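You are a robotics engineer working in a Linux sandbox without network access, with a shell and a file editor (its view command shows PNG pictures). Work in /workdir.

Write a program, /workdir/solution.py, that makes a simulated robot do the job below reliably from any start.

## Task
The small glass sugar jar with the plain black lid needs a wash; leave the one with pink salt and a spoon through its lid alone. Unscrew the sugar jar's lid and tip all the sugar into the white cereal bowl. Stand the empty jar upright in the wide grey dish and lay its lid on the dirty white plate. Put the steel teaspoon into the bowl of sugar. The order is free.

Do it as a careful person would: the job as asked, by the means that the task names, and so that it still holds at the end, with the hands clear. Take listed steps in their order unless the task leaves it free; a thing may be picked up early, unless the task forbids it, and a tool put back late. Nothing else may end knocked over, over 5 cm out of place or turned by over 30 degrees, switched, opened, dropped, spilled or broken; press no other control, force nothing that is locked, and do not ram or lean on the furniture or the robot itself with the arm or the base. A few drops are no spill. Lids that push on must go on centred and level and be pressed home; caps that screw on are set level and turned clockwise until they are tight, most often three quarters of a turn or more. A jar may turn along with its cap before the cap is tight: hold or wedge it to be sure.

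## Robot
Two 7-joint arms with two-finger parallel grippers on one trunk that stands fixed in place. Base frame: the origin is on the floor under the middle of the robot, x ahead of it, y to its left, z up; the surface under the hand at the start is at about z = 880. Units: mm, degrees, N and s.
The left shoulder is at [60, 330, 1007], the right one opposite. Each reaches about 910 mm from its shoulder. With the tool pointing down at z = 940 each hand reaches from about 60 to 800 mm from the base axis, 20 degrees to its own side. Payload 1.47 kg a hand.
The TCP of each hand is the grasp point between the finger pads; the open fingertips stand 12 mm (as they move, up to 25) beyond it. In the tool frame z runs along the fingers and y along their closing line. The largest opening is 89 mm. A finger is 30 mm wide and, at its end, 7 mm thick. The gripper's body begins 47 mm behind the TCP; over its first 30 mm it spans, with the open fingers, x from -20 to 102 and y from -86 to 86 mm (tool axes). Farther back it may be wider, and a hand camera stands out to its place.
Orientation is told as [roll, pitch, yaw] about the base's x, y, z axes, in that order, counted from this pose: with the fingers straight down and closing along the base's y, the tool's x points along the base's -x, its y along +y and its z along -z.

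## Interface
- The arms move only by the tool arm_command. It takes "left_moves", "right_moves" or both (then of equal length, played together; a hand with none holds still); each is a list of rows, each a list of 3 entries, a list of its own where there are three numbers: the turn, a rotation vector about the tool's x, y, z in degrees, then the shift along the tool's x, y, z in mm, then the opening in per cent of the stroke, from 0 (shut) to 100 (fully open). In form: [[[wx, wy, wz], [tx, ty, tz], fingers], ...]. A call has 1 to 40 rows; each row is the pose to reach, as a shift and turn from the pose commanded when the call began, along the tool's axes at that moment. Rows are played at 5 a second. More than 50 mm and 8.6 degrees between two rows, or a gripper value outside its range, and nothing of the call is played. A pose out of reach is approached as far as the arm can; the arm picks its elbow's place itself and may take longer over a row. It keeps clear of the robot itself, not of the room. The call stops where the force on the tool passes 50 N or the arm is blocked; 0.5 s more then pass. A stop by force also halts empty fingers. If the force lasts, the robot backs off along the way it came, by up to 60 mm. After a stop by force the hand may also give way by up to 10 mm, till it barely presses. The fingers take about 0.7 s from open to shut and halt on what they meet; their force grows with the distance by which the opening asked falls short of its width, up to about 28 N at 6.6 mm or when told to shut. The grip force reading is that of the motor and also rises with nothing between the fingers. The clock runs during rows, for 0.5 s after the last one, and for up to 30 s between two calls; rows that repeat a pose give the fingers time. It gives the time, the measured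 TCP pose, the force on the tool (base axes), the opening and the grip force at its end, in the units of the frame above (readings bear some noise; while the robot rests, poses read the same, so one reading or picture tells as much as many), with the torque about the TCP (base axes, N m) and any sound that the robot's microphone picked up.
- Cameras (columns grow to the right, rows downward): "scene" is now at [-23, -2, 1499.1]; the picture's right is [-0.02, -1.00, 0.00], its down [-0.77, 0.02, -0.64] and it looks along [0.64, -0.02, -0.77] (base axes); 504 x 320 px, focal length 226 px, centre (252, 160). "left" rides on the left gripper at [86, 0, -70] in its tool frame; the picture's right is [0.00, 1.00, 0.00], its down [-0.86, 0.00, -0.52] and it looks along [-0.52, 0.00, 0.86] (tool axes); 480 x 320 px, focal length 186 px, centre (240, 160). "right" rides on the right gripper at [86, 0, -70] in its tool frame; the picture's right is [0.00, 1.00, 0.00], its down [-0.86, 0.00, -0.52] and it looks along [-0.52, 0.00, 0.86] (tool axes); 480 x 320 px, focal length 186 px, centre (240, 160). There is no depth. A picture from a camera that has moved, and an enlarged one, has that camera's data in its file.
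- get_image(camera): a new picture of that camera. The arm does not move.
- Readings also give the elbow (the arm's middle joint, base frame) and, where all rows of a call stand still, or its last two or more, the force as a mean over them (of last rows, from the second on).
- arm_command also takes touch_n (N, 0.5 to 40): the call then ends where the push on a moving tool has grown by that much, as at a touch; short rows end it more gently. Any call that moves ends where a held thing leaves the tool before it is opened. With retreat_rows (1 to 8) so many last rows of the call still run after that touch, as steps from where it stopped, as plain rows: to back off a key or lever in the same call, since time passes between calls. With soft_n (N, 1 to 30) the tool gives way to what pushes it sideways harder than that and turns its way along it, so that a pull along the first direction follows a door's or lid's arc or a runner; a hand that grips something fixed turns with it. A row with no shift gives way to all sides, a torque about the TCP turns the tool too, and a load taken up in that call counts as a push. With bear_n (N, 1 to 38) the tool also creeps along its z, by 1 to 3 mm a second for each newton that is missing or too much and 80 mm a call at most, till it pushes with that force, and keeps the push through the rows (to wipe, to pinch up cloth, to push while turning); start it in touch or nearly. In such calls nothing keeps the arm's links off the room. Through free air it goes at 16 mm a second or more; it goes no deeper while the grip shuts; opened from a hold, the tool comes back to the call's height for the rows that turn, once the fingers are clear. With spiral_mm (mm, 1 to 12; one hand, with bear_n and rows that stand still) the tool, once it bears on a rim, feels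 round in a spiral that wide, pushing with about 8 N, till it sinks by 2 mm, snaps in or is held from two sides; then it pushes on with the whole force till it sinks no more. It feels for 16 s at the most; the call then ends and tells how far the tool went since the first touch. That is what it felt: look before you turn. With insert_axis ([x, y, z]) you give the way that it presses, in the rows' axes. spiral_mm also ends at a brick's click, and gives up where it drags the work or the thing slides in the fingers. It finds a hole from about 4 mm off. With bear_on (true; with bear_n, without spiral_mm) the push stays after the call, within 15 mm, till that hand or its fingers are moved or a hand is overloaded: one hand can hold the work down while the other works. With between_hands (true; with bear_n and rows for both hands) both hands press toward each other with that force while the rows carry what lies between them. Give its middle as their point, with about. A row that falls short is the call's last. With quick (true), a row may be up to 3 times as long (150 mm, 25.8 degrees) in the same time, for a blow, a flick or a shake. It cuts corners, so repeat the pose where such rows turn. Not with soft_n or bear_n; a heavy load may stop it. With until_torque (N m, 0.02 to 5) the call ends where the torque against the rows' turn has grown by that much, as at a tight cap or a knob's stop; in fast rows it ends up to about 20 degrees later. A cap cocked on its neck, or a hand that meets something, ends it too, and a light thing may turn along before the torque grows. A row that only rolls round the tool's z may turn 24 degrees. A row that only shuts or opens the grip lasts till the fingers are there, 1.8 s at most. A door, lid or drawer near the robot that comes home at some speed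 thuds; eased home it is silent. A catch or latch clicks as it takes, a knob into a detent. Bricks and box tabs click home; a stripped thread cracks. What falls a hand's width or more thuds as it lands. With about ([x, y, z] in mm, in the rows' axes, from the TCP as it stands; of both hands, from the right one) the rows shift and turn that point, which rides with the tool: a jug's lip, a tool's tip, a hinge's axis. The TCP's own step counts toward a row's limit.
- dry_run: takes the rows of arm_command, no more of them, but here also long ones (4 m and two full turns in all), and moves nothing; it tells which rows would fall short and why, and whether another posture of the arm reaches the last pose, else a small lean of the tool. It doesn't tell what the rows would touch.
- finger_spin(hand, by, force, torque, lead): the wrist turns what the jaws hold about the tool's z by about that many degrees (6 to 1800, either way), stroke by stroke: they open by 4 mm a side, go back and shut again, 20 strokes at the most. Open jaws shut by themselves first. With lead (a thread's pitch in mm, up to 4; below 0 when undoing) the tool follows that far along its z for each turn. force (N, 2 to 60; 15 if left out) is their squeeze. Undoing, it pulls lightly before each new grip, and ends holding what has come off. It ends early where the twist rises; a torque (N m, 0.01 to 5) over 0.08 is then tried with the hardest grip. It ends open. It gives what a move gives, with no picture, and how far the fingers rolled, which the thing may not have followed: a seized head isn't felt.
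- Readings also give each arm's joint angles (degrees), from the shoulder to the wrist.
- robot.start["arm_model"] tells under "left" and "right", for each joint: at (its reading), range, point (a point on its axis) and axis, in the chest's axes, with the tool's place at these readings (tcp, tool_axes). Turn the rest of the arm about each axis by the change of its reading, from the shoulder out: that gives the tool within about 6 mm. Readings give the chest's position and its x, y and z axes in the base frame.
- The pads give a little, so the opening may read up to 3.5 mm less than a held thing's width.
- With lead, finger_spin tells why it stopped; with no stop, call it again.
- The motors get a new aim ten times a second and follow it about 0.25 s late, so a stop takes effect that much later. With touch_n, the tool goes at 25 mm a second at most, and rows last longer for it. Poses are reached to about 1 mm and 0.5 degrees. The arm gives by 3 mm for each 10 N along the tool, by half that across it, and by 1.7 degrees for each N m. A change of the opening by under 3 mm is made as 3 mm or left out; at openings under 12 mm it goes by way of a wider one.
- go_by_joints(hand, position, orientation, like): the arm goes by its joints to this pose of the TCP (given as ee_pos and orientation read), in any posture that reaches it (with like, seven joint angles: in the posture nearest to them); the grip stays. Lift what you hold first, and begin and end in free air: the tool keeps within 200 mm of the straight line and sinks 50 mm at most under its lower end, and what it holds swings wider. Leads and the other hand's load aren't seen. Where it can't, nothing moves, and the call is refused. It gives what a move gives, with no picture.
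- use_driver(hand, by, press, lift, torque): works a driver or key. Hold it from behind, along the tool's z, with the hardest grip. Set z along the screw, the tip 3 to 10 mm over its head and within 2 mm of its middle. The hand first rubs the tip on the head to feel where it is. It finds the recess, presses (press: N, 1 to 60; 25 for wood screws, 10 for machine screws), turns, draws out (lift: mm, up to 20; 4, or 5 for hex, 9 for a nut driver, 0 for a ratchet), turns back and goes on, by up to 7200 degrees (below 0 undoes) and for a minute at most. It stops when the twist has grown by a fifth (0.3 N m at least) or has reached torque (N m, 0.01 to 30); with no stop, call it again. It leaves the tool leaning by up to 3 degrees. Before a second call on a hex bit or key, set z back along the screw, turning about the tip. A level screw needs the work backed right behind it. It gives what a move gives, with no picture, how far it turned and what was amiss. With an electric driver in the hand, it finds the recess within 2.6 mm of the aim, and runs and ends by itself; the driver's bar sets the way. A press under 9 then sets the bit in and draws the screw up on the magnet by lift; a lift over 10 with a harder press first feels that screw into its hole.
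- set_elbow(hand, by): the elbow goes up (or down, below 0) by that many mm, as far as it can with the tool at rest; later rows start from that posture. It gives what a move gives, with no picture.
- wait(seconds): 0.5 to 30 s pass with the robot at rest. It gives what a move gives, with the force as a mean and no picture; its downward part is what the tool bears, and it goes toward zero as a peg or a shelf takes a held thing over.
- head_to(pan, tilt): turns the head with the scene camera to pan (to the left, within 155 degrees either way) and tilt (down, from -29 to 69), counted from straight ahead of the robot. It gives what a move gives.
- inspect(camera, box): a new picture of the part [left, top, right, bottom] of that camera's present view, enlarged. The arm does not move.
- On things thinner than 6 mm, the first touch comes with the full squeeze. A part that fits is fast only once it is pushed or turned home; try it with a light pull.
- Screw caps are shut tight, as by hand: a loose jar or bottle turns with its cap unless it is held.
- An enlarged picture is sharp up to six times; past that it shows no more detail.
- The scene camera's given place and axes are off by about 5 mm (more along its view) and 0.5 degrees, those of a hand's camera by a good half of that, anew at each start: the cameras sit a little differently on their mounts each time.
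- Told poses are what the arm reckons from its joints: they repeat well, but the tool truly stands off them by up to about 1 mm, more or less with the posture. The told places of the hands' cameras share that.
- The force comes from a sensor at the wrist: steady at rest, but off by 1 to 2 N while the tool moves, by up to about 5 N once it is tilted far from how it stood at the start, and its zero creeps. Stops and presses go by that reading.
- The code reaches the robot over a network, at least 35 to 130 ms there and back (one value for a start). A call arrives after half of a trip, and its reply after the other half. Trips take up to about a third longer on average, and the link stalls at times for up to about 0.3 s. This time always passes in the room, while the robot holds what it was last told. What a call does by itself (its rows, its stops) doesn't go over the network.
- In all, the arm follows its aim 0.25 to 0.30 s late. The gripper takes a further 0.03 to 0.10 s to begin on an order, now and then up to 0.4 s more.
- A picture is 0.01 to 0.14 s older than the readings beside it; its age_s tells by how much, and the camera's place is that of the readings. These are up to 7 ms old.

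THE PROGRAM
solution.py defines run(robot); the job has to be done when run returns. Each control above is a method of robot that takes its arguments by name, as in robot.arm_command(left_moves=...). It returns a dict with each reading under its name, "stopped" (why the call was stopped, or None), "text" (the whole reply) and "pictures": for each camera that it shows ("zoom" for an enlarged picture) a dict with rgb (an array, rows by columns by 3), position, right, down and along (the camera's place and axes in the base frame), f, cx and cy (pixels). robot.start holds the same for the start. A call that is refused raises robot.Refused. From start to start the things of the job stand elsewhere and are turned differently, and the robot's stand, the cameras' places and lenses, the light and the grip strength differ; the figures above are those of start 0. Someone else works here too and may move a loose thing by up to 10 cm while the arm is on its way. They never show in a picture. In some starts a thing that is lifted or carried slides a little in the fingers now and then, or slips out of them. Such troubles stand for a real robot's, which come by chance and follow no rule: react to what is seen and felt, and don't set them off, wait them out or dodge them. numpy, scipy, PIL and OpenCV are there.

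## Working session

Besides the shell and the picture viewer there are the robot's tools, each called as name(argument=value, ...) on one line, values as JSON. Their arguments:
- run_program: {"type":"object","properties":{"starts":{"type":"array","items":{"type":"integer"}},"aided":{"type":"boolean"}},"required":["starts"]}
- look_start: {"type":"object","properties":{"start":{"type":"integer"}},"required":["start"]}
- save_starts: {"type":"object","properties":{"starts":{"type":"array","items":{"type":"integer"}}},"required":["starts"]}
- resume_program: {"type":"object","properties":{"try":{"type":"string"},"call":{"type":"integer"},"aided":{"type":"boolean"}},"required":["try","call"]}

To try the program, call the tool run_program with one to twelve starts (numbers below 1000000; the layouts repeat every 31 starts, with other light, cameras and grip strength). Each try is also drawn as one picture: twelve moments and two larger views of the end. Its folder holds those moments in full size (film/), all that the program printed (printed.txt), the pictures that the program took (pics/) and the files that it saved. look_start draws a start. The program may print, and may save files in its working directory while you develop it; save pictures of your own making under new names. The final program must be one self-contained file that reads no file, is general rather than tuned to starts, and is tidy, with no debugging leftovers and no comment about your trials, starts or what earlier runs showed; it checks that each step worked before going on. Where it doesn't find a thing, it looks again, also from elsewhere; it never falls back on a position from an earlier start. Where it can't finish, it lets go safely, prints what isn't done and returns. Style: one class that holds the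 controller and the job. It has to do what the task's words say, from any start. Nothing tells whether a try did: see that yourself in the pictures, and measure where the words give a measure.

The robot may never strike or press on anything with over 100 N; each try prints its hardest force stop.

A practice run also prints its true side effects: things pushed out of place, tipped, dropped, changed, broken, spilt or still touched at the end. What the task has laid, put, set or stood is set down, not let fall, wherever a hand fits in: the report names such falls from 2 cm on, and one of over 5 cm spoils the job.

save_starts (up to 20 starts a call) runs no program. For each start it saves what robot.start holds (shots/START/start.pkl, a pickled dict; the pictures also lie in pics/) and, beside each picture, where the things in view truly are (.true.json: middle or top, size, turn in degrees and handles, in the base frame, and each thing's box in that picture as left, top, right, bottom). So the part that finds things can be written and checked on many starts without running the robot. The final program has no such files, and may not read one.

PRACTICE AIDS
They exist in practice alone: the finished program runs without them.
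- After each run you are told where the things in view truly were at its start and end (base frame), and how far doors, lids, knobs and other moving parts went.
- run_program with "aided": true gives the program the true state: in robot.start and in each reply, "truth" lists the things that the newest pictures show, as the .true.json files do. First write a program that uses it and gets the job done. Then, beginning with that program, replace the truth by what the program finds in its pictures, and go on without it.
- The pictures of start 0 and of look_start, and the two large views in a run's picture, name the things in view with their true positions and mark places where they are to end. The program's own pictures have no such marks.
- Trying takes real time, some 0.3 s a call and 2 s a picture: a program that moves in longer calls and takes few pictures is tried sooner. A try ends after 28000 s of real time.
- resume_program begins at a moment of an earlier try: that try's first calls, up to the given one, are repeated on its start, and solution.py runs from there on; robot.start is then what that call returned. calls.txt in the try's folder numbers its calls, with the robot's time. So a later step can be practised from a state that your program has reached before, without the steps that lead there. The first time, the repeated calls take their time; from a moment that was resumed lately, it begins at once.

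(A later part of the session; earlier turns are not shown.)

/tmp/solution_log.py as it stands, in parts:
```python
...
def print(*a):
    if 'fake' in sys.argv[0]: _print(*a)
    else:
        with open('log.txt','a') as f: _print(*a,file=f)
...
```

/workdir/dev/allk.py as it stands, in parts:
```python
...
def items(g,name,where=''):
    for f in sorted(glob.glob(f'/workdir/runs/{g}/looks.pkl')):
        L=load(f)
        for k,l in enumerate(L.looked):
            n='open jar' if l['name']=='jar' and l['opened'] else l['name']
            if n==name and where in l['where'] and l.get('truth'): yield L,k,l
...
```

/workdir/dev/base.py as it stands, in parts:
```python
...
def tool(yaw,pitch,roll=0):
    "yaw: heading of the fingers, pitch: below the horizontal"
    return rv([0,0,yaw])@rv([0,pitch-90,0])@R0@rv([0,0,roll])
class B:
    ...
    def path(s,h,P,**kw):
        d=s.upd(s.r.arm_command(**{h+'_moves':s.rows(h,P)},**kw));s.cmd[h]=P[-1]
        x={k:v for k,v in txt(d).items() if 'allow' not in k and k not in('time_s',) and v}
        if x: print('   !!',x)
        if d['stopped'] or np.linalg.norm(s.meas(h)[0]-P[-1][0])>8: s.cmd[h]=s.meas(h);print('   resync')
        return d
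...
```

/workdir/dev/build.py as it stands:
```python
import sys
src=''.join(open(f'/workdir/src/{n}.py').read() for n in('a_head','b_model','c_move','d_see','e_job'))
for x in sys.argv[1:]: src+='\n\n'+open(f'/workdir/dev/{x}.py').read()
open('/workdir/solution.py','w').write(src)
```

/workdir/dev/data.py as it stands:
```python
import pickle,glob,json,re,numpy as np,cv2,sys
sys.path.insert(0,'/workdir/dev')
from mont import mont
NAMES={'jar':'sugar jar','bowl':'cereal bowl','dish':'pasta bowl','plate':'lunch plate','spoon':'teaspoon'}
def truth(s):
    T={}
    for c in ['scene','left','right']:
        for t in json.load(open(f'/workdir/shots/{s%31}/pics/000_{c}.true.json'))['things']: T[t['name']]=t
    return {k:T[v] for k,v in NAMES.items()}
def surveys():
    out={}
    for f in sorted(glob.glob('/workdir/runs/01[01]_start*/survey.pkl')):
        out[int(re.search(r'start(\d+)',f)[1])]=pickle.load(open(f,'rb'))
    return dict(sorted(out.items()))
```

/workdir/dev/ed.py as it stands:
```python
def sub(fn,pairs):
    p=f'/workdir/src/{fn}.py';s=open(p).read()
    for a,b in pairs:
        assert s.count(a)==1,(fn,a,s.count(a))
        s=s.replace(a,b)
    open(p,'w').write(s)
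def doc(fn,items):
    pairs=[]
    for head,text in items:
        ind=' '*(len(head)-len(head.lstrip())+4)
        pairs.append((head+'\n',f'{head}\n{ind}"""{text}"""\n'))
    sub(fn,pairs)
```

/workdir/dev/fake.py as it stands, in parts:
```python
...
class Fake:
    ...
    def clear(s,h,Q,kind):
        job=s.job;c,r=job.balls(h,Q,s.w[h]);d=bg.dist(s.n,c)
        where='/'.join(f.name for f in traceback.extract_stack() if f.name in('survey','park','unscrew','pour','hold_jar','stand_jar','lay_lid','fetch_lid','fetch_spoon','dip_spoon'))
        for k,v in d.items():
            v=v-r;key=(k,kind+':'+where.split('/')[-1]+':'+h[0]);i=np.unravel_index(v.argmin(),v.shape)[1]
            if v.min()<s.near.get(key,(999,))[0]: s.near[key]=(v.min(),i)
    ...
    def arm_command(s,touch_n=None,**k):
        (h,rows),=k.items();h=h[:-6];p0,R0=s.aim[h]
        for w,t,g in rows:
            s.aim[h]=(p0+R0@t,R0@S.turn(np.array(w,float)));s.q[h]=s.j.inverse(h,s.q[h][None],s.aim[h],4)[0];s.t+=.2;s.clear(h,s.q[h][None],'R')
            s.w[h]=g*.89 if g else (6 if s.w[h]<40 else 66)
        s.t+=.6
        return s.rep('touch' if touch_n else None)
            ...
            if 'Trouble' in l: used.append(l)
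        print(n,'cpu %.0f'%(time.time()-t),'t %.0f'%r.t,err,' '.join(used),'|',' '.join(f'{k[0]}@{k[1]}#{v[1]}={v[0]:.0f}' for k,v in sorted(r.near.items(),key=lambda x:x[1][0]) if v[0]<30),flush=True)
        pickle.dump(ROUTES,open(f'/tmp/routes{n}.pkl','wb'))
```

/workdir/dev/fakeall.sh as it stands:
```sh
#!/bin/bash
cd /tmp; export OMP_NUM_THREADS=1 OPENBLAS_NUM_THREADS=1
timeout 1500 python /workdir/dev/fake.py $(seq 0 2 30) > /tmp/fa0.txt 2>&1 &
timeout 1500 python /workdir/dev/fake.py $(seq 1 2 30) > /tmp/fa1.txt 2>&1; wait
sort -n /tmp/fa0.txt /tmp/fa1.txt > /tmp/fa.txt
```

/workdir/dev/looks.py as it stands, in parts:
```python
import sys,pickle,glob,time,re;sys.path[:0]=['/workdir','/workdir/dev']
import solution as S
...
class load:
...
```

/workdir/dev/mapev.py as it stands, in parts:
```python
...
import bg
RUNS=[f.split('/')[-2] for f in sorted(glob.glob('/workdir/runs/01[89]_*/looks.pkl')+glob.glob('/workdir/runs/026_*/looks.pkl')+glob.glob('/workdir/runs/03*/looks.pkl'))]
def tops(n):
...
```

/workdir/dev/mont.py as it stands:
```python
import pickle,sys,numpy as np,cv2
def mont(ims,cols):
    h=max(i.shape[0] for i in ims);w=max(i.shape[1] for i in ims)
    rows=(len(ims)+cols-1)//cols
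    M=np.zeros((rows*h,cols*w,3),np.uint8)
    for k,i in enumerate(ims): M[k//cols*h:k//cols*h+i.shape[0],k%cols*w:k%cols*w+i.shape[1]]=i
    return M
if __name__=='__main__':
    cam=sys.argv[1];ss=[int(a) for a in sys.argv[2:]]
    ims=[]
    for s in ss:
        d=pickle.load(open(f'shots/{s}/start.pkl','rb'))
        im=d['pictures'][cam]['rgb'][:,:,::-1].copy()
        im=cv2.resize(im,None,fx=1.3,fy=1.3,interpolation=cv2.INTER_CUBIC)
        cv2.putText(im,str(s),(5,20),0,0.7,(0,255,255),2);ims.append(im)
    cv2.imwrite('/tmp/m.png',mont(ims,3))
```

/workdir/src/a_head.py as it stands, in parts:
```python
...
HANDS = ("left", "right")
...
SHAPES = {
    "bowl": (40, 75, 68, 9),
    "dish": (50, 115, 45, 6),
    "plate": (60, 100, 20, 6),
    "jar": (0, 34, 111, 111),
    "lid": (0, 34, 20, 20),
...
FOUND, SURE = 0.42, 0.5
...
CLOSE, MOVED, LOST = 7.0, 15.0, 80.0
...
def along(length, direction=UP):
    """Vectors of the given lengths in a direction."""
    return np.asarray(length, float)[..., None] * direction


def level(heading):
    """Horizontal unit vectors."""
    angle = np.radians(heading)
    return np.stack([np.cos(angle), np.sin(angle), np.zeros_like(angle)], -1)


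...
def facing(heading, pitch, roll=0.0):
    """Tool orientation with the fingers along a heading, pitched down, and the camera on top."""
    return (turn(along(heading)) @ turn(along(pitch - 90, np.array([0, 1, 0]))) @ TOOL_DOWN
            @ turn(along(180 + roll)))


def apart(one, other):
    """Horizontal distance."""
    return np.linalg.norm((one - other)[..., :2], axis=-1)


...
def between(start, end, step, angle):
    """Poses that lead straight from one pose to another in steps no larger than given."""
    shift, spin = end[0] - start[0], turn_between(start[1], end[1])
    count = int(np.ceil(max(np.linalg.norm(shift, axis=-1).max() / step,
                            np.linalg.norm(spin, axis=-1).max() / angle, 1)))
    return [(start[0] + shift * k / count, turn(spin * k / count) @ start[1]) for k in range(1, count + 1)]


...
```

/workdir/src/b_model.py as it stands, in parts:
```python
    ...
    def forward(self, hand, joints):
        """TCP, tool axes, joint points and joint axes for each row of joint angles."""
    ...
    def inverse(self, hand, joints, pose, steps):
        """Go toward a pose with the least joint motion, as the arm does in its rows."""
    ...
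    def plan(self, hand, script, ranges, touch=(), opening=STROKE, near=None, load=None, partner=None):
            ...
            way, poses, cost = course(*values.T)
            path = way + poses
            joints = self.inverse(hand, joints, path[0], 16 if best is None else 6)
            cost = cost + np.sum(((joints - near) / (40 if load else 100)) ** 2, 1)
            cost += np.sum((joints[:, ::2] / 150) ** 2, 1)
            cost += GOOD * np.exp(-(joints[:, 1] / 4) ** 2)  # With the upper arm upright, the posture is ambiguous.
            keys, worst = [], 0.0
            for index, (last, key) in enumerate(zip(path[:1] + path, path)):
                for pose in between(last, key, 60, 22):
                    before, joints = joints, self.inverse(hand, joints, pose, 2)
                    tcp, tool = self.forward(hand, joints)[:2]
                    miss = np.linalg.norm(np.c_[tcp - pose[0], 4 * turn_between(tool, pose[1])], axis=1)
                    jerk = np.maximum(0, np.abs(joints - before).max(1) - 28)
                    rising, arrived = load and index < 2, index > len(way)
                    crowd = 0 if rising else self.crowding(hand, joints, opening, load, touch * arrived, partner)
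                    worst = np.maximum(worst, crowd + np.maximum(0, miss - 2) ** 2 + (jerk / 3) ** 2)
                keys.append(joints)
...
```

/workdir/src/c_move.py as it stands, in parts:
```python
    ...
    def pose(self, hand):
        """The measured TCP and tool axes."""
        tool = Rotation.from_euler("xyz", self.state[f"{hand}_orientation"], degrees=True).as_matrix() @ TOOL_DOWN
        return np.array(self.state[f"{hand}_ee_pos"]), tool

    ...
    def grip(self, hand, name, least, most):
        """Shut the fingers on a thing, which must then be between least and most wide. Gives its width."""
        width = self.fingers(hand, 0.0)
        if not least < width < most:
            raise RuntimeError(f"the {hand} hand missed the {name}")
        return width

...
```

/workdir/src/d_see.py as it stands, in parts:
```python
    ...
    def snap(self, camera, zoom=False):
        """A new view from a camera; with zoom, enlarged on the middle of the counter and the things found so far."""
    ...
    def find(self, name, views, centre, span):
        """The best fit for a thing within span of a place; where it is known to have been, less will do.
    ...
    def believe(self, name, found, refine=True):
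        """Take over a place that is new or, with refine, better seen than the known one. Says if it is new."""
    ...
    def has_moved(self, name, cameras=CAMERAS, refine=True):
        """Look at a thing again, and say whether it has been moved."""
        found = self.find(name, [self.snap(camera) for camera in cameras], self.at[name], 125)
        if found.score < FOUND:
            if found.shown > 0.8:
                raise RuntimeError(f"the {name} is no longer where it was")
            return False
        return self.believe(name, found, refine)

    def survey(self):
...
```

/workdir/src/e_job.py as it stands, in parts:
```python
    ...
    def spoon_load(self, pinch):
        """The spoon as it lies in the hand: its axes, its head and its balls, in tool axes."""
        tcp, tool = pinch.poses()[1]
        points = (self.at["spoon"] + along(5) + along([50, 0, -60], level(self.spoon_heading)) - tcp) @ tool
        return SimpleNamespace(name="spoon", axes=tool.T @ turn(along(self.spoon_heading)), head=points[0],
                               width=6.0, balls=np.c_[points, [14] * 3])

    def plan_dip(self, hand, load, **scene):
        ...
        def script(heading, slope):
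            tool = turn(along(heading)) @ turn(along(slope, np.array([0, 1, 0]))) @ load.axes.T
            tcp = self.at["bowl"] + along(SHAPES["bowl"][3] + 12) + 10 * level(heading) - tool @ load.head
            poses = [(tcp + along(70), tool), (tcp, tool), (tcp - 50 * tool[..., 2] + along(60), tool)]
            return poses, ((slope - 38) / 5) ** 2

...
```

```bash
cd /workdir; sed 's/ cpu [0-9]*//' /tmp/fa.txt | cut -c1-230; sed -n '104,200p' runs/030_start125/log.txt | grep -v "plan \|route" | cut -c1-150 | grep -v "close_in"
```

```text
0 t 177  jar/r:6 None/l:4 plate/l:1 jar/r:2 bowl/r:7 dish/r:3 spoon/r:4 bowl/r:1 | 
1 t 195  jar/l:2 None/l:1 jar/r:1 None/l:3 plate/l:0 jar/r:1 bowl/r:9 dish/r:2 spoon/r:3 bowl/r:3 | brush@R:fetch_spoon:r#30=-1 mug@R:hold_jar:l#32=26 brush@R:dip_spoon:r#29=27
2 t 198  jar/l:2 None/l:1 jar/r:1 None/l:2 plate/l:2 jar/r:1 bowl/r:6 dish/r:1 spoon/r:3 bowl/r:1 | 
3 t 183  jar/l:2 None/l:1 jar/r:6 None/l:4 plate/l:1 jar/r:1 bowl/r:7 dish/r:2 spoon/r:3 bowl/r:0 | brush@R:fetch_spoon:r#26=30
4 t 162  jar/l:15 None/r:8 plate/r:3 jar/l:1 bowl/l:7 dish/l:2 spoon/r:2 bowl/r:2 | 
5 t 172  jar/r:1 None/l:2 plate/l:1 jar/r:1 bowl/r:6 dish/r:1 spoon/r:3 bowl/r:2 | 
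6 t 175  jar/r:3 None/l:6 plate/l:0 jar/r:1 bowl/r:9 dish/r:1 spoon/r:2 bowl/r:2 | 
7 t 173  jar/r:1 None/l:2 plate/l:1 jar/r:1 bowl/r:7 dish/r:2 spoon/r:5 bowl/r:2 | 
8 t 201  jar/l:2 None/l:1 jar/r:1 None/l:3 plate/l:1 jar/r:1 bowl/r:7 dish/r:4 spoon/r:3 bowl/r:1 | brush@R:fetch_spoon:r#25=-5 brush@R:dip_spoon:r#24=21
9 t 187  jar/r:1 None/r:1 jar/r:1 None/l:4 plate/l:0 jar/r:1 bowl/r:7 dish/r:3 spoon/r:4 bowl/r:2 | 
10 t 176  jar/r:1 None/l:2 plate/l:0 jar/r:1 bowl/r:6 dish/r:1 spoon/r:3 bowl/r:1 | 
11 t 176  jar/r:4 None/l:4 plate/l:1 jar/r:1 bowl/r:6 dish/r:2 spoon/r:2 bowl/r:1 | 
12 t 191  jar/l:2 None/l:1 jar/r:2 None/l:6 plate/l:0 jar/r:1 bowl/r:7 dish/r:2 spoon/r:2 bowl/r:1 | 
13 t 174  jar/r:2 None/l:3 plate/l:9 jar/r:1 bowl/r:6 dish/r:1 spoon/r:5 bowl/r:3 | 
14 t 180  jar/r:1 None/l:3 plate/l:1 jar/r:1 bowl/r:6 dish/r:2 spoon/l:2 bowl/l:1 | 
15 t 181  jar/r:1 None/l:3 plate/l:0 jar/r:1 bowl/r:6 dish/r:1 spoon/r:3 bowl/r:2 | brush@R:fetch_spoon:r#26=25
16 t 169  jar/r:5 None/l:4 plate/l:4 jar/r:2 bowl/r:7 dish/r:1 spoon/r:2 bowl/r:0 | 
17 t 186  jar/r:2 None/l:3 plate/l:2 jar/r:1 bowl/r:6 dish/r:2 spoon/r:4 bowl/r:0 | 
18 t 172  jar/r:2 None/l:3 plate/l:2 jar/r:1 bowl/r:6 dish/r:1 spoon/r:4 bowl/r:4 | 
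19 t 171  jar/r:2 None/l:3 plate/l:4 jar/r:1 bowl/r:7 dish/r:2 spoon/r:8 bowl/r:4 | 
20 t 191  jar/l:2 None/l:1 jar/r:8 None/l:4 plate/l:1 jar/r:2 bowl/r:7 dish/r:1 spoon/l:4 bowl/l:2 | 
21 t 177  jar/r:2 None/l:5 plate/l:1 jar/r:2 bowl/r:6 dish/r:1 spoon/r:3 bowl/r:2 | 
22 t 175  jar/r:2 None/l:3 plate/l:3 jar/r:1 bowl/r:6 dish/r:1 spoon/r:3 bowl/r:1 | 
23 t 178  jar/r:1 None/l:3 plate/l:4 jar/r:1 bowl/r:7 dish/r:1 spoon/r:4 bowl/r:3 | 
24 t 198  jar/l:2 None/l:1 jar/r:1 None/l:2 plate/l:1 jar/r:1 bowl/r:6 dish/r:2 spoon/r:3 bowl/r:3 | brush@R:fetch_spoon:r#25=-5 brush@R:dip_spoon:r#24=24
25 t 193  jar/l:2 None/l:1 jar/r:1 None/l:3 plate/l:1 jar/r:1 bowl/r:6 dish/r:1 spoon/r:3 bowl/r:3 | 
26 t 197  jar/l:2 None/l:3 jar/r:1 None/l:3 plate/l:0 jar/r:1 bowl/r:7 dish/r:2 spoon/r:3 bowl/r:2 | 
27 t 178  jar/r:4 None/l:3 plate/l:1 jar/l:1 bowl/l:11 dish/l:3 spoon/l:2 bowl/l:0 | 
28 t 176  jar/r:2 None/l:3 plate/l:3 jar/r:1 bowl/r:6 dish/r:1 spoon/r:3 bowl/r:2 | brush@R:fetch_spoon:r#25=1 brush@R:dip_spoon:r#24=29
29 t 196  jar/l:2 None/l:1 jar/r:1 None/l:4 plate/l:0 jar/r:1 bowl/r:8 dish/r:1 spoon/r:3 bowl/r:3 | 
30 t 179  jar/r:2 None/r:1 jar/r:6 None/l:4 plate/l:1 jar/r:1 bowl/r:7 dish/r:1 spoon/r:3 bowl/r:1 | 
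    165.2 approach left [622.7, 22.7, 1066.7] F [-0.3, -0.5, -1.8] T [-0.21, 0.04, 0.03] w 88.9 0.1 
      find 20 jar hold_jar/approach [611.6, -38.3, 880.0]  score 0.71 shown 3.00 off 2.7 0.1s
      use jar/l:2 [-102.5, 59.9] [0, 41, 20, 86, 65, 70, -120]
    170.4 hold_jar left [612.4, -34.4, 957.0] F [-0.2, -0.7, -1.3] T [-0.15, 0.03, 0.01] w 88.9 0.0 
    172.2 grip left [612.4, -34.5, 957.1] F [-0.1, -0.6, -1.6] T [-0.2, 0.03, 0.01] w 64.9 27.9 
    173.2 lift_jar left [612.4, -34.4, 979.2] F [-0.3, -0.3, -3.8] T [-0.29, 0.05, 0.04] w 64.9 27.6 
    181.8 approach left [318.9, 159.4, 1062.8] F [-0.3, -0.6, -3.8] T [-0.25, 0.08, 0.04] w 64.5 26.1 
      find 24 bowl pour/approach [315.1, 152.1, 880.0]  score 0.86 shown 1.56 off 4.7 0.1s
      use bowl/l:5 [-110.2, -0.9, -0.1, 2.4, 13.5, 84.2, 12.8] [-28, -27, 11, 147, 57, 112, -89]
    185.9 pour left [262.3, 161.6, 1037.6] F [-0.3, -0.7, -3.5] T [-0.22, 0.01, 0.01] w 64.5 26.2 
      find 25 bowl pour [311.8, 156.4, 880.0]  score 0.97 shown 1.84 off 6.1 0.1s
    193.5 pour left [305.6, 143.3, 1072.9] F [-0.7, -0.9, -3.1] T [-0.22, 0.07, 0.06] w 64.5 26.1 
    195.8 shake left [305.7, 143.4, 1072.8] F [-0.9, -0.7, -3.3] T [-0.25, 0.08, 0.11] w 64.5 26.1 
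    202.4 pour left [313.5, 160.0, 1062.3] F [-1.2, -0.3, -3.3] T [-0.23, 0.03, 0.16] w 64.5 25.8 
    212.1 approach left [351.9, -398.8, 1072.5] F [-1.0, -0.4, -3.4] T [-0.25, -0.04, 0.15] w 64.5 26.1 
      find 26 dish stand_jar/approach [354.0, -406.2, 880.0]  score 0.79 shown 1.19 off 3.9 0.1s
      use dish/l:1 [-90.3, 55.5, 9.8, -1.2] [31, 56, 59, 77, 97, -2, -145]
      grains 0.04
    214.8 set_down left [352.3, -399.8, 1007.4] F [-0.8, -0.3, -3.6] T [-0.28, -0.04, 0.12] w 64.5 25.9 
    218.3 set_down left [351.3, -399.8, 960.3] F [-0.7, -0.8, -1.7] T [-0.2, -0.06, 0.14] w 64.5 25.9 touch
    219.5 release left [351.3, -399.8, 960.3] F [-1.0, -0.4, -1.7] T [-0.21, -0.05, 0.15] w 88.9 0.0 
    221.6 stand_jar left [352.6, -343.2, 1072.7] F [-1.0, -1.1, -1.5] T [-0.16, -0.04, 0.14] w 88.9 0.1 
      find 27 jar stand_jar [351.9, -403.9, 886.0]  score 0.62 shown 1.00 off 0.7 0.0s
    222.6 release right [327.9, -493.9, 1340.0] F [0.1, 0.0, 0.1] T [-0.01, 0.02, 0.01] w 88.9 0.0 
    229.0 release left [362.9, 413.0, 1339.7] F [-0.5, -0.7, -1.7] T [-0.17, -0.13, 0.11] w 88.9 0.0 
      find 28 bowl survey [317.9, 156.1, 880.0]  score 1.05 shown 2.86 off 6.1 0.1s
      find 29 dish survey [351.4, -403.5, 880.0]  score 1.07 shown 3.00 off 0.4 0.1s
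      find 30 plate survey [592.9, 209.1, 880.0]  score 1.19 shown 3.00 off 0.2 0.1s
      find 31 jar survey [351.5, -404.5, 886.0]  score 0.78 shown 3.00 off 0.7 0.1s
      find 32 lid survey [588.2, 212.8, 886.0]  score 1.28 shown 3.00 off 1.2 0.0s
      find 33 spoon survey [603.5, -167.2, 880.0] 174.1 score 0.63 shown 3.00 off 89.0 8.5s
    252.1 approach right [616.5, -168.7, 996.2] F [-0.1, 0.2, 0.4] T [-0.03, -0.01, -0.01] w 88.9 0.1 
      find 34 spoon fetch_spoon/approach [604.3, -165.7, 880.0] 174.0 score 0.96 shown 1.00 off 1.7 0.5s
      use spoon/r:3 [-0.4, 0.1, 12.1] [6, 25, 12, 95, -5, 61, 26]
    253.9 release right [616.5, -168.8, 996.4] F [0.0, 0.2, 0.2] T [-0.03, 0.0, -0.01] w 29.7 0.0 
    257.9 fetch_spoon right [617.0, -166.7, 918.0] F [0.2, 0.2, 0.2] T [-0.03, 0.03, 0.0] w 29.7 0.1 
    259.9 fetch_spoon right [616.5, -166.5, 904.9] F [-0.2, -0.1, 1.0] T [0.01, -0.05, 0.0] w 29.7 0.1 touch
    260.7 shift right [616.4, -166.5, 905.0] F [-0.1, -0.3, 0.7] T [0.03, -0.02, -0.01] w 29.7 0.0 
    261.9 grip right [616.4, -166.5, 905.1] F [-0.2, -0.2, 1.0] T [0.02, -0.01, 0.0] w 7.7 27.5 
    262.9 fetch_spoon right [616.2, -167.3, 928.0] F [-0.1, 0.0, -0.1] T [0.01, -0.01, -0.01] w 7.7 12.2 
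    269.1 approach right [307.0, 182.3, 1027.4] F [-0.1, 0.3, 0.0] T [-0.05, 0.0, -0.01] w 7.7 27.7 
      find 37 bowl dip_spoon/approach [305.0, 173.0, 880.0]  score 0.83 shown 1.71 off 18.0 0.1s
      use bowl/r:0 [-77.6, 37.8, 0.0, 20.0] [15, 8, 45, 123, 42, 30, -77]
    271.0 dip_spoon right [307.1, 182.1, 977.4] F [-0.4, 0.2, 0.3] T [-0.08, -0.05, -0.04] w 7.7 27.9 
    272.5 dip_spoon right [307.6, 182.8, 966.7] F [-0.2, 0.2, -0.1] T [-0.04, -0.02, -0.02] w 7.7 27.2 touch
    273.5 release right [307.0, 182.0, 966.9] F [-0.4, 0.2, 0.5] T [-0.06, -0.06, -0.04] w 29.9 0.1 
    275.1 dip_spoon right [312.1, 151.9, 1056.5] F [-0.1, 0.1, 0.5] T [-0.06, -0.01, -0.02] w 29.9 0.0 
    276.6 release right [312.2, 152.0, 1056.2] F [-0.4, 0.1, 0.4] T [-0.04, -0.04, -0.04] w 88.9 0.0 
!! handle 0.76 controls ['0.26', '0.28'] pic 58
    277.5 release left [363.4, 412.8, 1339.9] F [-0.6, -0.3, -2.5] T [-0.27, -0.17, 0.1] w 88.9 0.0 
    284.3 release right [327.6, -493.6, 1339.6] F [0.3, 0.0, 0.0] T [0.01, 0.02, 0.01] w 88.9 0.0 
      find 39 bowl survey [307.4, 171.8, 880.0]  score 0.93 shown 2.86 off 16.1 0.1s
      find 40 dish survey [351.8, -403.4, 880.0]  score 1.08 shown 3.00 off 0.4 0.1s
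      find 41 plate survey [592.8, 209.3, 880.0]  score 1.21 shown 3.00 off 0.1 0.1s
      find 42 jar survey [351.1, -403.5, 886.0]  score 0.79 shown 3.00 off 0.8 0.1s
      find 43 lid survey [587.5, 212.8, 886.0]  score 1.26 shown 3.00 off 0.6 0.0s
Done 285.4
```

```bash
cd /workdir; grep -n "plan_dip\|route" runs/030_start125/log.txt | tail -8 | cut -c1-140; cat > /tmp/sp.py <<'EOF'
import sys;sys.path[:0]=['/workdir','/workdir/dev']
from looks import *
def check(run):
    L=load(run);j=L.job;txt=open(f'/workdir/runs/{run}/log.txt').read().split('\n')
    k=[i for i,l in enumerate(L.looked) if l['where']=='dip_spoon/approach']
    if not k: return
    l=L.looked[k[0]];p=L.pics[l['ids'][0]];hand=[h for h in HANDS if p['held'][h]][0];load_=SimpleNamespace(**p['held'][hand])
    li=[i for i,t in enumerate(txt) if f'find {k[0]} bowl' in t][0]
    pl=[t for t in txt[:li] if 'plan plan_dip' in t][-1];vals=eval(pl[pl.index('['):pl.index(']')+1])
    st=[t for t in txt[:li] if 'fetch_spoon '+hand in t][-1];tcp0=np.array(eval(st[st.index('['):st.index(']')+1]))
    l0=[x for x in L.looked[:k[0]] if x['where']=='fetch_spoon/close_in'][-1];j.state.update(L.pics[l0['ids'][0]]['state']);tool0=j.pose(hand)[1]
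    j.state.update(p['state']);end=j.pose(hand)
    way=j.way((tcp0,tool0),end,np.array(vals[2]),np.array(vals[3]))+[end]
    P=[q for a,b in zip(way,way[1:]) for q in between(a,b,4,2)]
    pts=load_.head+np.outer(np.linspace(20,-120,15),load_.axes[:,0])
    X=np.array([t+pts@R.T for t,R in P]);out=[]
    for n in('bowl','plate','dish'):
        c=l['at'][n];_,r,h,_=SHAPES[n];d=np.hypot(apart(X,c)-r,X[...,2]-880-h);out.append('%s %.0f'%(n,d.min()))
    print(run,vals,*out,'bowl off %.0f'%apart(l['place'],l['at']['bowl']))
for r in sorted(glob.glob('/workdir/runs/030_*')+glob.glob('/workdir/runs/026_*')): check(r.split('/')[-1])
EOF
python /tmp/sp.py
```

```text
145:      route left 1 [122] worst 0 at 0/12 222.6
157:      plan plan_dip left cost 1.2 [-77.5, 39.1, 13.9, 3.8] [52, 4, 0, 121, -22, 102, -21] 1.1s
158:      plan plan_dip left cost 0.4 [-43.3, 38.5, 12.6, -25.6] [103, 31, -74, 112, 8, 111, 153] 1.1s
159:      plan plan_dip right cost 3.6 [-151.1, 37.4, 65.8, -24.2] [9, 10, 59, 123, -59, 35, -99] 1.0s
160:      plan plan_dip right cost 0.2 [-67.6, 40.2, 4.8, 0.4] [19, 9, 38, 120, 46, 39, -90] 1.0s
161:      route right 1 [119] worst 0 at 0/12 230.1
175:      plan plan_dip right cost 0.2 [-77.6, 37.8, 0.0, 20.0] [15, 8, 45, 123, 42, 30, -77] 0.9s
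186:      route right 1 [96] worst 0 at 0/12 277.5
026_start100 [-133.2, 39.8, 8.8, 112.1] bowl 2 plate 123 dish 197 bowl off 13
026_start83 [-148.1, 37.1, 60.3, 16.0] bowl 20 plate 155 dish 323 bowl off 9
026_start84 [91.9, 39.7, 22.0, -89.1] bowl 3 plate 64 dish 324 bowl off 4
026_start85 [-76.1, 37.9, 30.0, 159.3] bowl 4 plate 160 dish 208 bowl off 8
026_start86 [146.2, 43.5, 60.7, 2.6] bowl 10 plate 255 dish 225 bowl off 4
026_start87 [-42.9, 37.5, 61.1, -9.7] bowl 11 plate 179 dish 183 bowl off 5
026_start88 [-77.0, 38.8, 60.7, -16.9] bowl 10 plate 141 dish 289 bowl off 4
026_start89 [126.3, 38.6, 0.0, 1.7] bowl 2 plate 116 dish 332 bowl off 3
026_start90 [-176.6, 35.0, 57.1, 13.2] bowl 18 plate 127 dish 152 bowl off 4
026_start91 [134.0, 36.1, 64.9, 16.0] bowl 15 plate 167 dish 330 bowl off 7
026_start92 [-37.6, 35.9, 11.8, -13.2] bowl 4 plate 140 dish 143 bowl off 2
026_start99 [-149.9, 37.8, 56.3, -2.1] bowl 9 plate 124 dish 171 bowl off 4
030_start118 [-49.0, 40.0, 60.5, -9.5] bowl 10 plate 175 dish 184 bowl off 5
030_start124 [-60.5, 35.9, 22.8, 25.8] bowl 4 plate 146 dish 186 bowl off 10
030_start125 [-77.6, 37.8, 0.0, 20.0] bowl 4 plate 124 dish 189 bowl off 18
030_start126 [-64.7, 37.8, 12.7, -0.5] bowl 7 plate 123 dish 162 bowl off 1
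030_start127 [-39.8, 38.1, 7.3, 29.3] bowl 4 plate 127 dish 246 bowl off 2
030_start128 [102.7, 38.1, 61.2, -16.2] bowl 19 plate 152 dish 171 bowl off 5
030_start129 [-180.0, 38.0, 56.6, 26.4] bowl 16 plate 167 dish 197 bowl off 6
030_start130 [-40.2, 37.9, 52.4, 28.6] bowl 9 plate 127 dish 165 bowl off 2
030_start131 [-138.6, 39.9, 0.0, 105.2] bowl 2 plate 118 dish 198 bowl off 2
030_start132 [-27.6, 40.3, 18.3, 8.7] bowl 4 plate 186 dish 196 bowl off 4
030_start133 [-78.3, 38.8, 12.8, 102.7] bowl 2 plate 102 dish 384 bowl off 7
030_start151 [115.3, 37.9, 0.0, 1.8] bowl 2 plate 118 dish 331 bowl off 5
```

```bash
cd /workdir; PYTHONPATH=dev python - <<'EOF'
from ed import *
sub('e_job',[
("""        points = (self.at["spoon"] + along(5) + along([50, 0, -60], level(self.spoon_heading)) - tcp) @ tool
""","""        points = (self.at["spoon"] + along(5) + along(np.linspace(50, -60, 5), level(self.spoon_heading)) - tcp) @ tool
"""),
("balls=np.c_[points, [14] * 3])","balls=np.c_[points, [25] * 5])"),
("poses = [(tcp + along(70), tool), (tcp, tool), (tcp - 50","poses = [(tcp + along(90), tool), (tcp, tool), (tcp - 50"),
])
sub('b_model',[("for pose in between(last, key, 60, 22):","for pose in between(last, key, 40, 22):")])
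s=open('/workdir/dev/fake.py').read()
s=s.replace("""        for k,v in d.items():
""","""        names=[f.name for f in traceback.extract_stack()];held=job.held[h];tcp,tool=job.forward(h,Q)[:2]
        if held:
            ring=33*S.level(np.arange(0,360,20.))
            P={'spoon':lambda:held.head+np.outer(np.linspace(20,-120,15),held.axes[:,0]),'lid':lambda:ring+(0,0,19),
               'jar':lambda:np.vstack([held.foot+ring@S.facing(0.,held.grip[0])+z*held.axis for z in(0,50,105)])}[held.name]()
            X=tcp[:,None]+P@tool.transpose(0,2,1)
        for k in('bowl','plate','dish','jar'):
            if k not in job.at or k=='jar' and kind=='R' and names[-4]!='approach' and 'approach' not in names and where.split('/')[-1] in('unscrew','hold_jar','stand_jar'): continue
            _,R,H,_=S.SHAPES[k];p=job.at[k];f=lambda Y:np.hypot(S.apart(Y,p)-R,np.where(S.apart(Y,p)>R,np.maximum(0,Y[...,2]-p[2]-H),Y[...,2]-p[2]-H))
            d['*'+k]=f(c)
            if held and not(held.name=='spoon' and k=='bowl' and 'approach' not in names):
                v=f(X).min();key=('**'+k,held.name+':'+where.split('/')[-1])
                if v<s.near.get(key,(999,))[0]: s.near[key]=(v,'')
        for k,v in d.items():
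""")
s=s.replace("s.q[h]=s.j.inverse(h,s.q[h][None],s.aim[h],4)[0];s.t+=.2;s.clear(h,s.q[h][None],'R')","q0=s.q[h];s.q[h]=s.j.inverse(h,s.q[h][None],s.aim[h],4)[0];s.t+=.2;s.clear(h,np.linspace(q0,s.q[h],4),'R')")
s=s.replace("if v[0]<30)","if v[0]<(30 if k[0][0]!='*' else 12))")
open('/workdir/dev/fake.py','w').write(s)
EOF
python dev/build.py log; (bash dev/fakeall.sh; echo done) > /tmp/fa.done 2>&1 &
cd /workdir; cat > /tmp/gone.py <<'EOF'
import sys;sys.path[:0]=['/workdir','/workdir/dev']
import pickle,glob,collections,numpy as np
D=collections.defaultdict(list)
for f in sorted(glob.glob('/workdir/runs/01[89]_*/log.txt')+glob.glob('/workdir/runs/026_*/log.txt')+glob.glob('/workdir/runs/030_*/log.txt')):
    for l in open(f):
        t=l.split()
        if t[:1]==['find'] and t[3]!='survey':
            sc=float(t[t.index('score')+1]);sh=float(t[t.index('shown')+1]);off=float(t[t.index('off')+1])
            if sc<.47: D[t[2],t[3].split('/')[-1]].append((sc,sh,off,f.split('/')[-2][-3:]))
            else: D[t[2],t[3].split('/')[-1]]
for k,v in D.items(): print(k,sorted(v))
EOF
python /tmp/gone.py
```

```text
('jar', 'approach') []
('jar', 'close_in') [(0.42, 1.0, 6.3, '118')]
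('jar', 'unscrew') []
('plate', 'approach') []
('lid', 'lay_lid') []
('bowl', 'approach') []
('bowl', 'pour') []
('dish', 'approach') []
('jar', 'stand_jar') []
('spoon', 'approach') [(0.32, 2.99, 27.4, 't67'), (0.35, 2.99, 26.8, 't67'), (0.35, 3.0, 27.0, 't67'), (0.41, 2.99, 26.9, 't67')]
('spoon', 'close_in') [(0.22, 0.79, 6.5, 't73'), (0.27, 0.62, 1.5, 't70'), (0.33, 0.81, 52.4, 't90'), (0.36, 0.81, 5.6, '132'), (0.36, 0.81, 5.8, '132'), (0.38, 0.8, 8.0, '132'), (0.41, 0.8, 5.8, '132'), (0.42, 0.79, 5.8, '132'), (0.42, 0.81, 6.3, '132'), (0.43, 0.78, 55.9, '133'), (0.46, 0.8, 12.7, 't62'), (0.46, 0.96, 5.8, '132')]
```

```bash
cd /workdir; PYTHONPATH=dev python - <<'EOF'
from ed import *
sub('d_see',[
('''        """Look at a thing again, and say whether it has been moved."""
        found = self.find(name, [self.snap(camera) for camera in cameras], self.at[name], 125)
        if found.score < FOUND:
            if found.shown > 0.8:
                raise RuntimeError(f"the {name} is no longer where it was")
            return False
        return self.believe(name, found, refine)
''','''        """Look at a thing again, and say whether it has been moved. A faint fit at its old place says no."""
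        found = self.find(name, [self.snap(camera) for camera in cameras], self.at[name], 125)
        if found.score >= FOUND:
            return self.believe(name, found, refine)
        still_there = found.score > FOUND / 2 and apart(found.place, self.at[name]) < MOVED
        if found.shown > 0.8 and not still_there:
            raise RuntimeError(f"the {name} is no longer where it was")
        return False
'''),
])
EOF
sleep 560; cat /tmp/fa.done; wc -l /tmp/fa0.txt /tmp/fa1.txt
```

```text
  14 /tmp/fa0.txt
  14 /tmp/fa1.txt
  28 total
```

```bash
sleep 75; cat /tmp/fa.done; sed 's/ cpu [0-9]* t [0-9]*//; s/jar\/\([lr]\)/j\1/g; s/None\//N/g; s/plate\//p/g; s/bowl\//b/g; s/dish\//d/g; s/spoon\//s/g' /tmp/fa.txt | cut -c1-330
```

```text
done
0  jr:7 Nl:4 pl:1 jr:2 br:6 dr:1 sr:4 br:2 | *dish@R:stand_jar:r#16=-3 *bowl@R:dip_spoon:r#18=8 *bowl@R:pour:r#18=10
1  jl:2 Nl:1 jr:1 Nl:3 pl:0 jr:1 br:10 dr:2 sr:3 br:2 | *dish@R:stand_jar:r#16=-3 brush@R:fetch_spoon:r#30=-1 *bowl@R:stand_jar:l#15=-0 *bowl@R:dip_spoon:r#18=9 brush@R:dip_spoon:r#30=18 mug@R:hold_jar:l#32=27
2  jl:2 Nl:1 jr:1 Nl:3 pl:2 jr:1 br:6 dr:1 sr:3 br:1 | *dish@R:stand_jar:r#16=-3 *bowl@R:pour:r#18=9
3  jl:2 Nl:1 jr:6 Nl:4 pl:1 jr:1 br:7 dr:2 sr:3 br:1 | *dish@R:stand_jar:r#16=-3 *bowl@R:stand_jar:l#15=6 *bowl@R:pour:r#18=9 brush@R:fetch_spoon:r#26=30
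4  jl:15 Nr:8 pr:2 jl:1 bl:7 dl:2 sr:2 br:2 | *dish@R:stand_jar:l#16=-3
5  jr:1 Nl:2 pl:1 jr:1 br:6 dr:1 sr:3 br:2 | *dish@R:stand_jar:r#16=-3 *bowl@R:pour:r#18=8 *bowl@R:dip_spoon:r#18=12
6  jr:3 Nl:7 pl:1 jr:1 br:8 dr:1 sr:2 br:2 | *dish@R:stand_jar:r#16=-3 *bowl@R:pour:r#18=7
7  jr:1 Nl:2 pl:2 jr:1 br:7 dr:2 sr:5 br:2 | *dish@R:stand_jar:r#16=-3 *bowl@R:pour:r#18=10 *bowl@R:unscrew:r#20=10 *bowl@R:hold_jar:r#20=10 *bowl@R:dip_spoon:r#18=10
8  jl:2 Nl:1 jr:1 Nl:3 pl:0 jr:1 br:6 dr:3 sr:3 br:2 | brush@R:fetch_spoon:r#25=-5 *dish@R:stand_jar:r#16=-3 *bowl@R:dip_spoon:r#18=8 *bowl@R:pour:r#18=10 *bowl@R:stand_jar:l#15=12 brush@R:dip_spoon:r#25=15
9  jr:1 Nr:1 jr:1 Nl:4 pl:0 jr:1 br:6 dr:1 sr:4 br:2 | *dish@R:stand_jar:r#16=-3 *bowl@R:pour:r#18=11 juice@J:park:l#29=23
10  jr:1 Nl:2 pl:0 jr:1 br:6 dr:1 sr:3 br:1 | *dish@R:stand_jar:r#16=-3 *bowl@R:unscrew:r#15=11 *bowl@R:hold_jar:r#15=11 *bowl@R:pour:r#18=12
11  jr:4 Nl:4 pl:1 jr:1 br:6 dr:4 sr:2 br:1 | *dish@R:stand_jar:r#16=-3 *bowl@R:dip_spoon:r#18=8 *bowl@R:pour:r#18=10
12  jl:2 Nl:1 jr:2 Nl:7 pl:1 jr:1 br:8 dr:2 sr:2 br:1 | *dish@R:stand_jar:r#16=-3 *bowl@R:stand_jar:l#32=6 *bowl@R:hold_jar:l#13=10 *bowl@R:unscrew:l#13=10 juice@J:park:l#24=29
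13  jr:2 Nl:3 pl:8 jr:1 br:6 dr:1 sr:5 br:3 | *dish@R:stand_jar:r#16=-3 *bowl@R:dip_spoon:r#18=9 *bowl@R:pour:r#18=10
14  jr:1 Nl:3 pl:0 jr:1 br:6 dr:2 sl:2 bl:1 | *dish@R:stand_jar:r#16=-3 *bowl@R:dip_spoon:l#18=11 *bowl@R:pour:r#18=12
15  jr:1 Nl:3 pl:0 jr:1 br:6 dr:1 sr:3 br:2 | *dish@R:stand_jar:r#16=-3 *bowl@R:pour:r#18=11 brush@R:fetch_spoon:r#26=25
16  jr:6 Nl:4 pl:4 jr:1 br:7 dr:1 sr:2 br:1 | *dish@R:stand_jar:r#16=-3 *bowl@R:pour:r#18=9
17  jr:2 Nl:5 pl:2 jr:1 br:6 dr:2 sr:4 br:1 | *dish@R:stand_jar:r#16=-3 *bowl@R:pour:r#18=12
18  jr:2 Nl:3 pl:2 jr:1 br:6 dr:1 sl:4 bl:2 | *dish@R:stand_jar:r#16=-3 *bowl@R:pour:r#18=9
19  jr:2 Nl:3 pl:4 jr:1 br:7 dr:2 sr:8 br:3 | *dish@R:stand_jar:r#16=-3 *bowl@R:fetch_spoon:r#18=8 *bowl@R:pour:r#18=11 juice@J:park:l#29=23
20  jl:2 Nl:1 jr:6 Nl:4 pl:1 jr:1 br:7 dr:2 sr:3 br:3 | *dish@R:stand_jar:r#16=-3 *bowl@R:dip_spoon:r#18=8 *bowl@R:pour:r#18=10
21  jr:2 Nl:6 pl:2 jr:2 br:6 dr:1 sr:3 br:2 | *dish@R:stand_jar:r#16=-3 *bowl@R:pour:r#18=10 *bowl@R:dip_spoon:r#18=11
22  jr:2 Nl:3 pl:2 jr:1 br:6 dr:1 sr:3 br:2 | *dish@R:stand_jar:r#16=-3 *bowl@R:pour:r#18=10
23  jr:1 Nl:3 pl:4 jr:1 br:6 dr:2 sr:4 br:2 | *dish@R:stand_jar:r#16=-3
24  jl:2 Nl:1 jr:1 Nl:2 pl:1 jr:1 br:6 dr:2 sr:3 br:3 | brush@R:fetch_spoon:r#25=-5 *dish@R:stand_jar:r#16=-3 *bowl@R:dip_spoon:r#18=8 *bowl@R:pour:r#18=10 brush@R:dip_spoon:r#25=15
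25  jl:2 Nl:1 jr:1 Nl:3 pl:1 jr:1 br:6 dr:4 sr:3 br:2 | *dish@R:stand_jar:r#16=-3 *bowl@R:pour:r#18=10
26  jr:2 Nr:1 jr:1 Nl:3 pl:0 jr:1 br:6 dr:2 sr:3 br:2 | *dish@R:stand_jar:r#16=-3 *bowl@R:pour:r#18=9 brush@R:stand_jar:r#26=24
27  jr:4 Nl:3 pl:1 jl:1 bl:8 dl:3 sl:2 bl:1 | *dish@R:stand_jar:l#16=-3 *bowl@R:dip_spoon:l#18=11
28  jr:2 Nl:3 pl:4 jr:1 br:6 dr:1 sr:3 br:2 | *dish@R:stand_jar:r#16=-3 brush@R:fetch_spoon:r#25=1 *bowl@R:pour:r#18=9 *bowl@R:dip_spoon:r#18=9 brush@R:dip_spoon:r#25=20
29  jl:2 Nl:1 jr:1 Nl:4 pl:0 jr:1 br:7 dr:2 sr:4 br:4 | *dish@R:stand_jar:r#16=-3 *bowl@R:stand_jar:l#15=5 *bowl@R:dip_spoon:r#18=7 *bowl@R:pour:r#18=12
30  jr:2 Nr:1 jr:6 Nl:4 pl:1 jr:1 br:6 dr:2 sr:3 br:1 | *dish@R:stand_jar:r#16=-3 *bowl@R:pour:r#18=9
```

```bash
cd /workdir; python dev/build.py log; rm -rf src_030; cp -r src src_030
```

```text
(no output)
```

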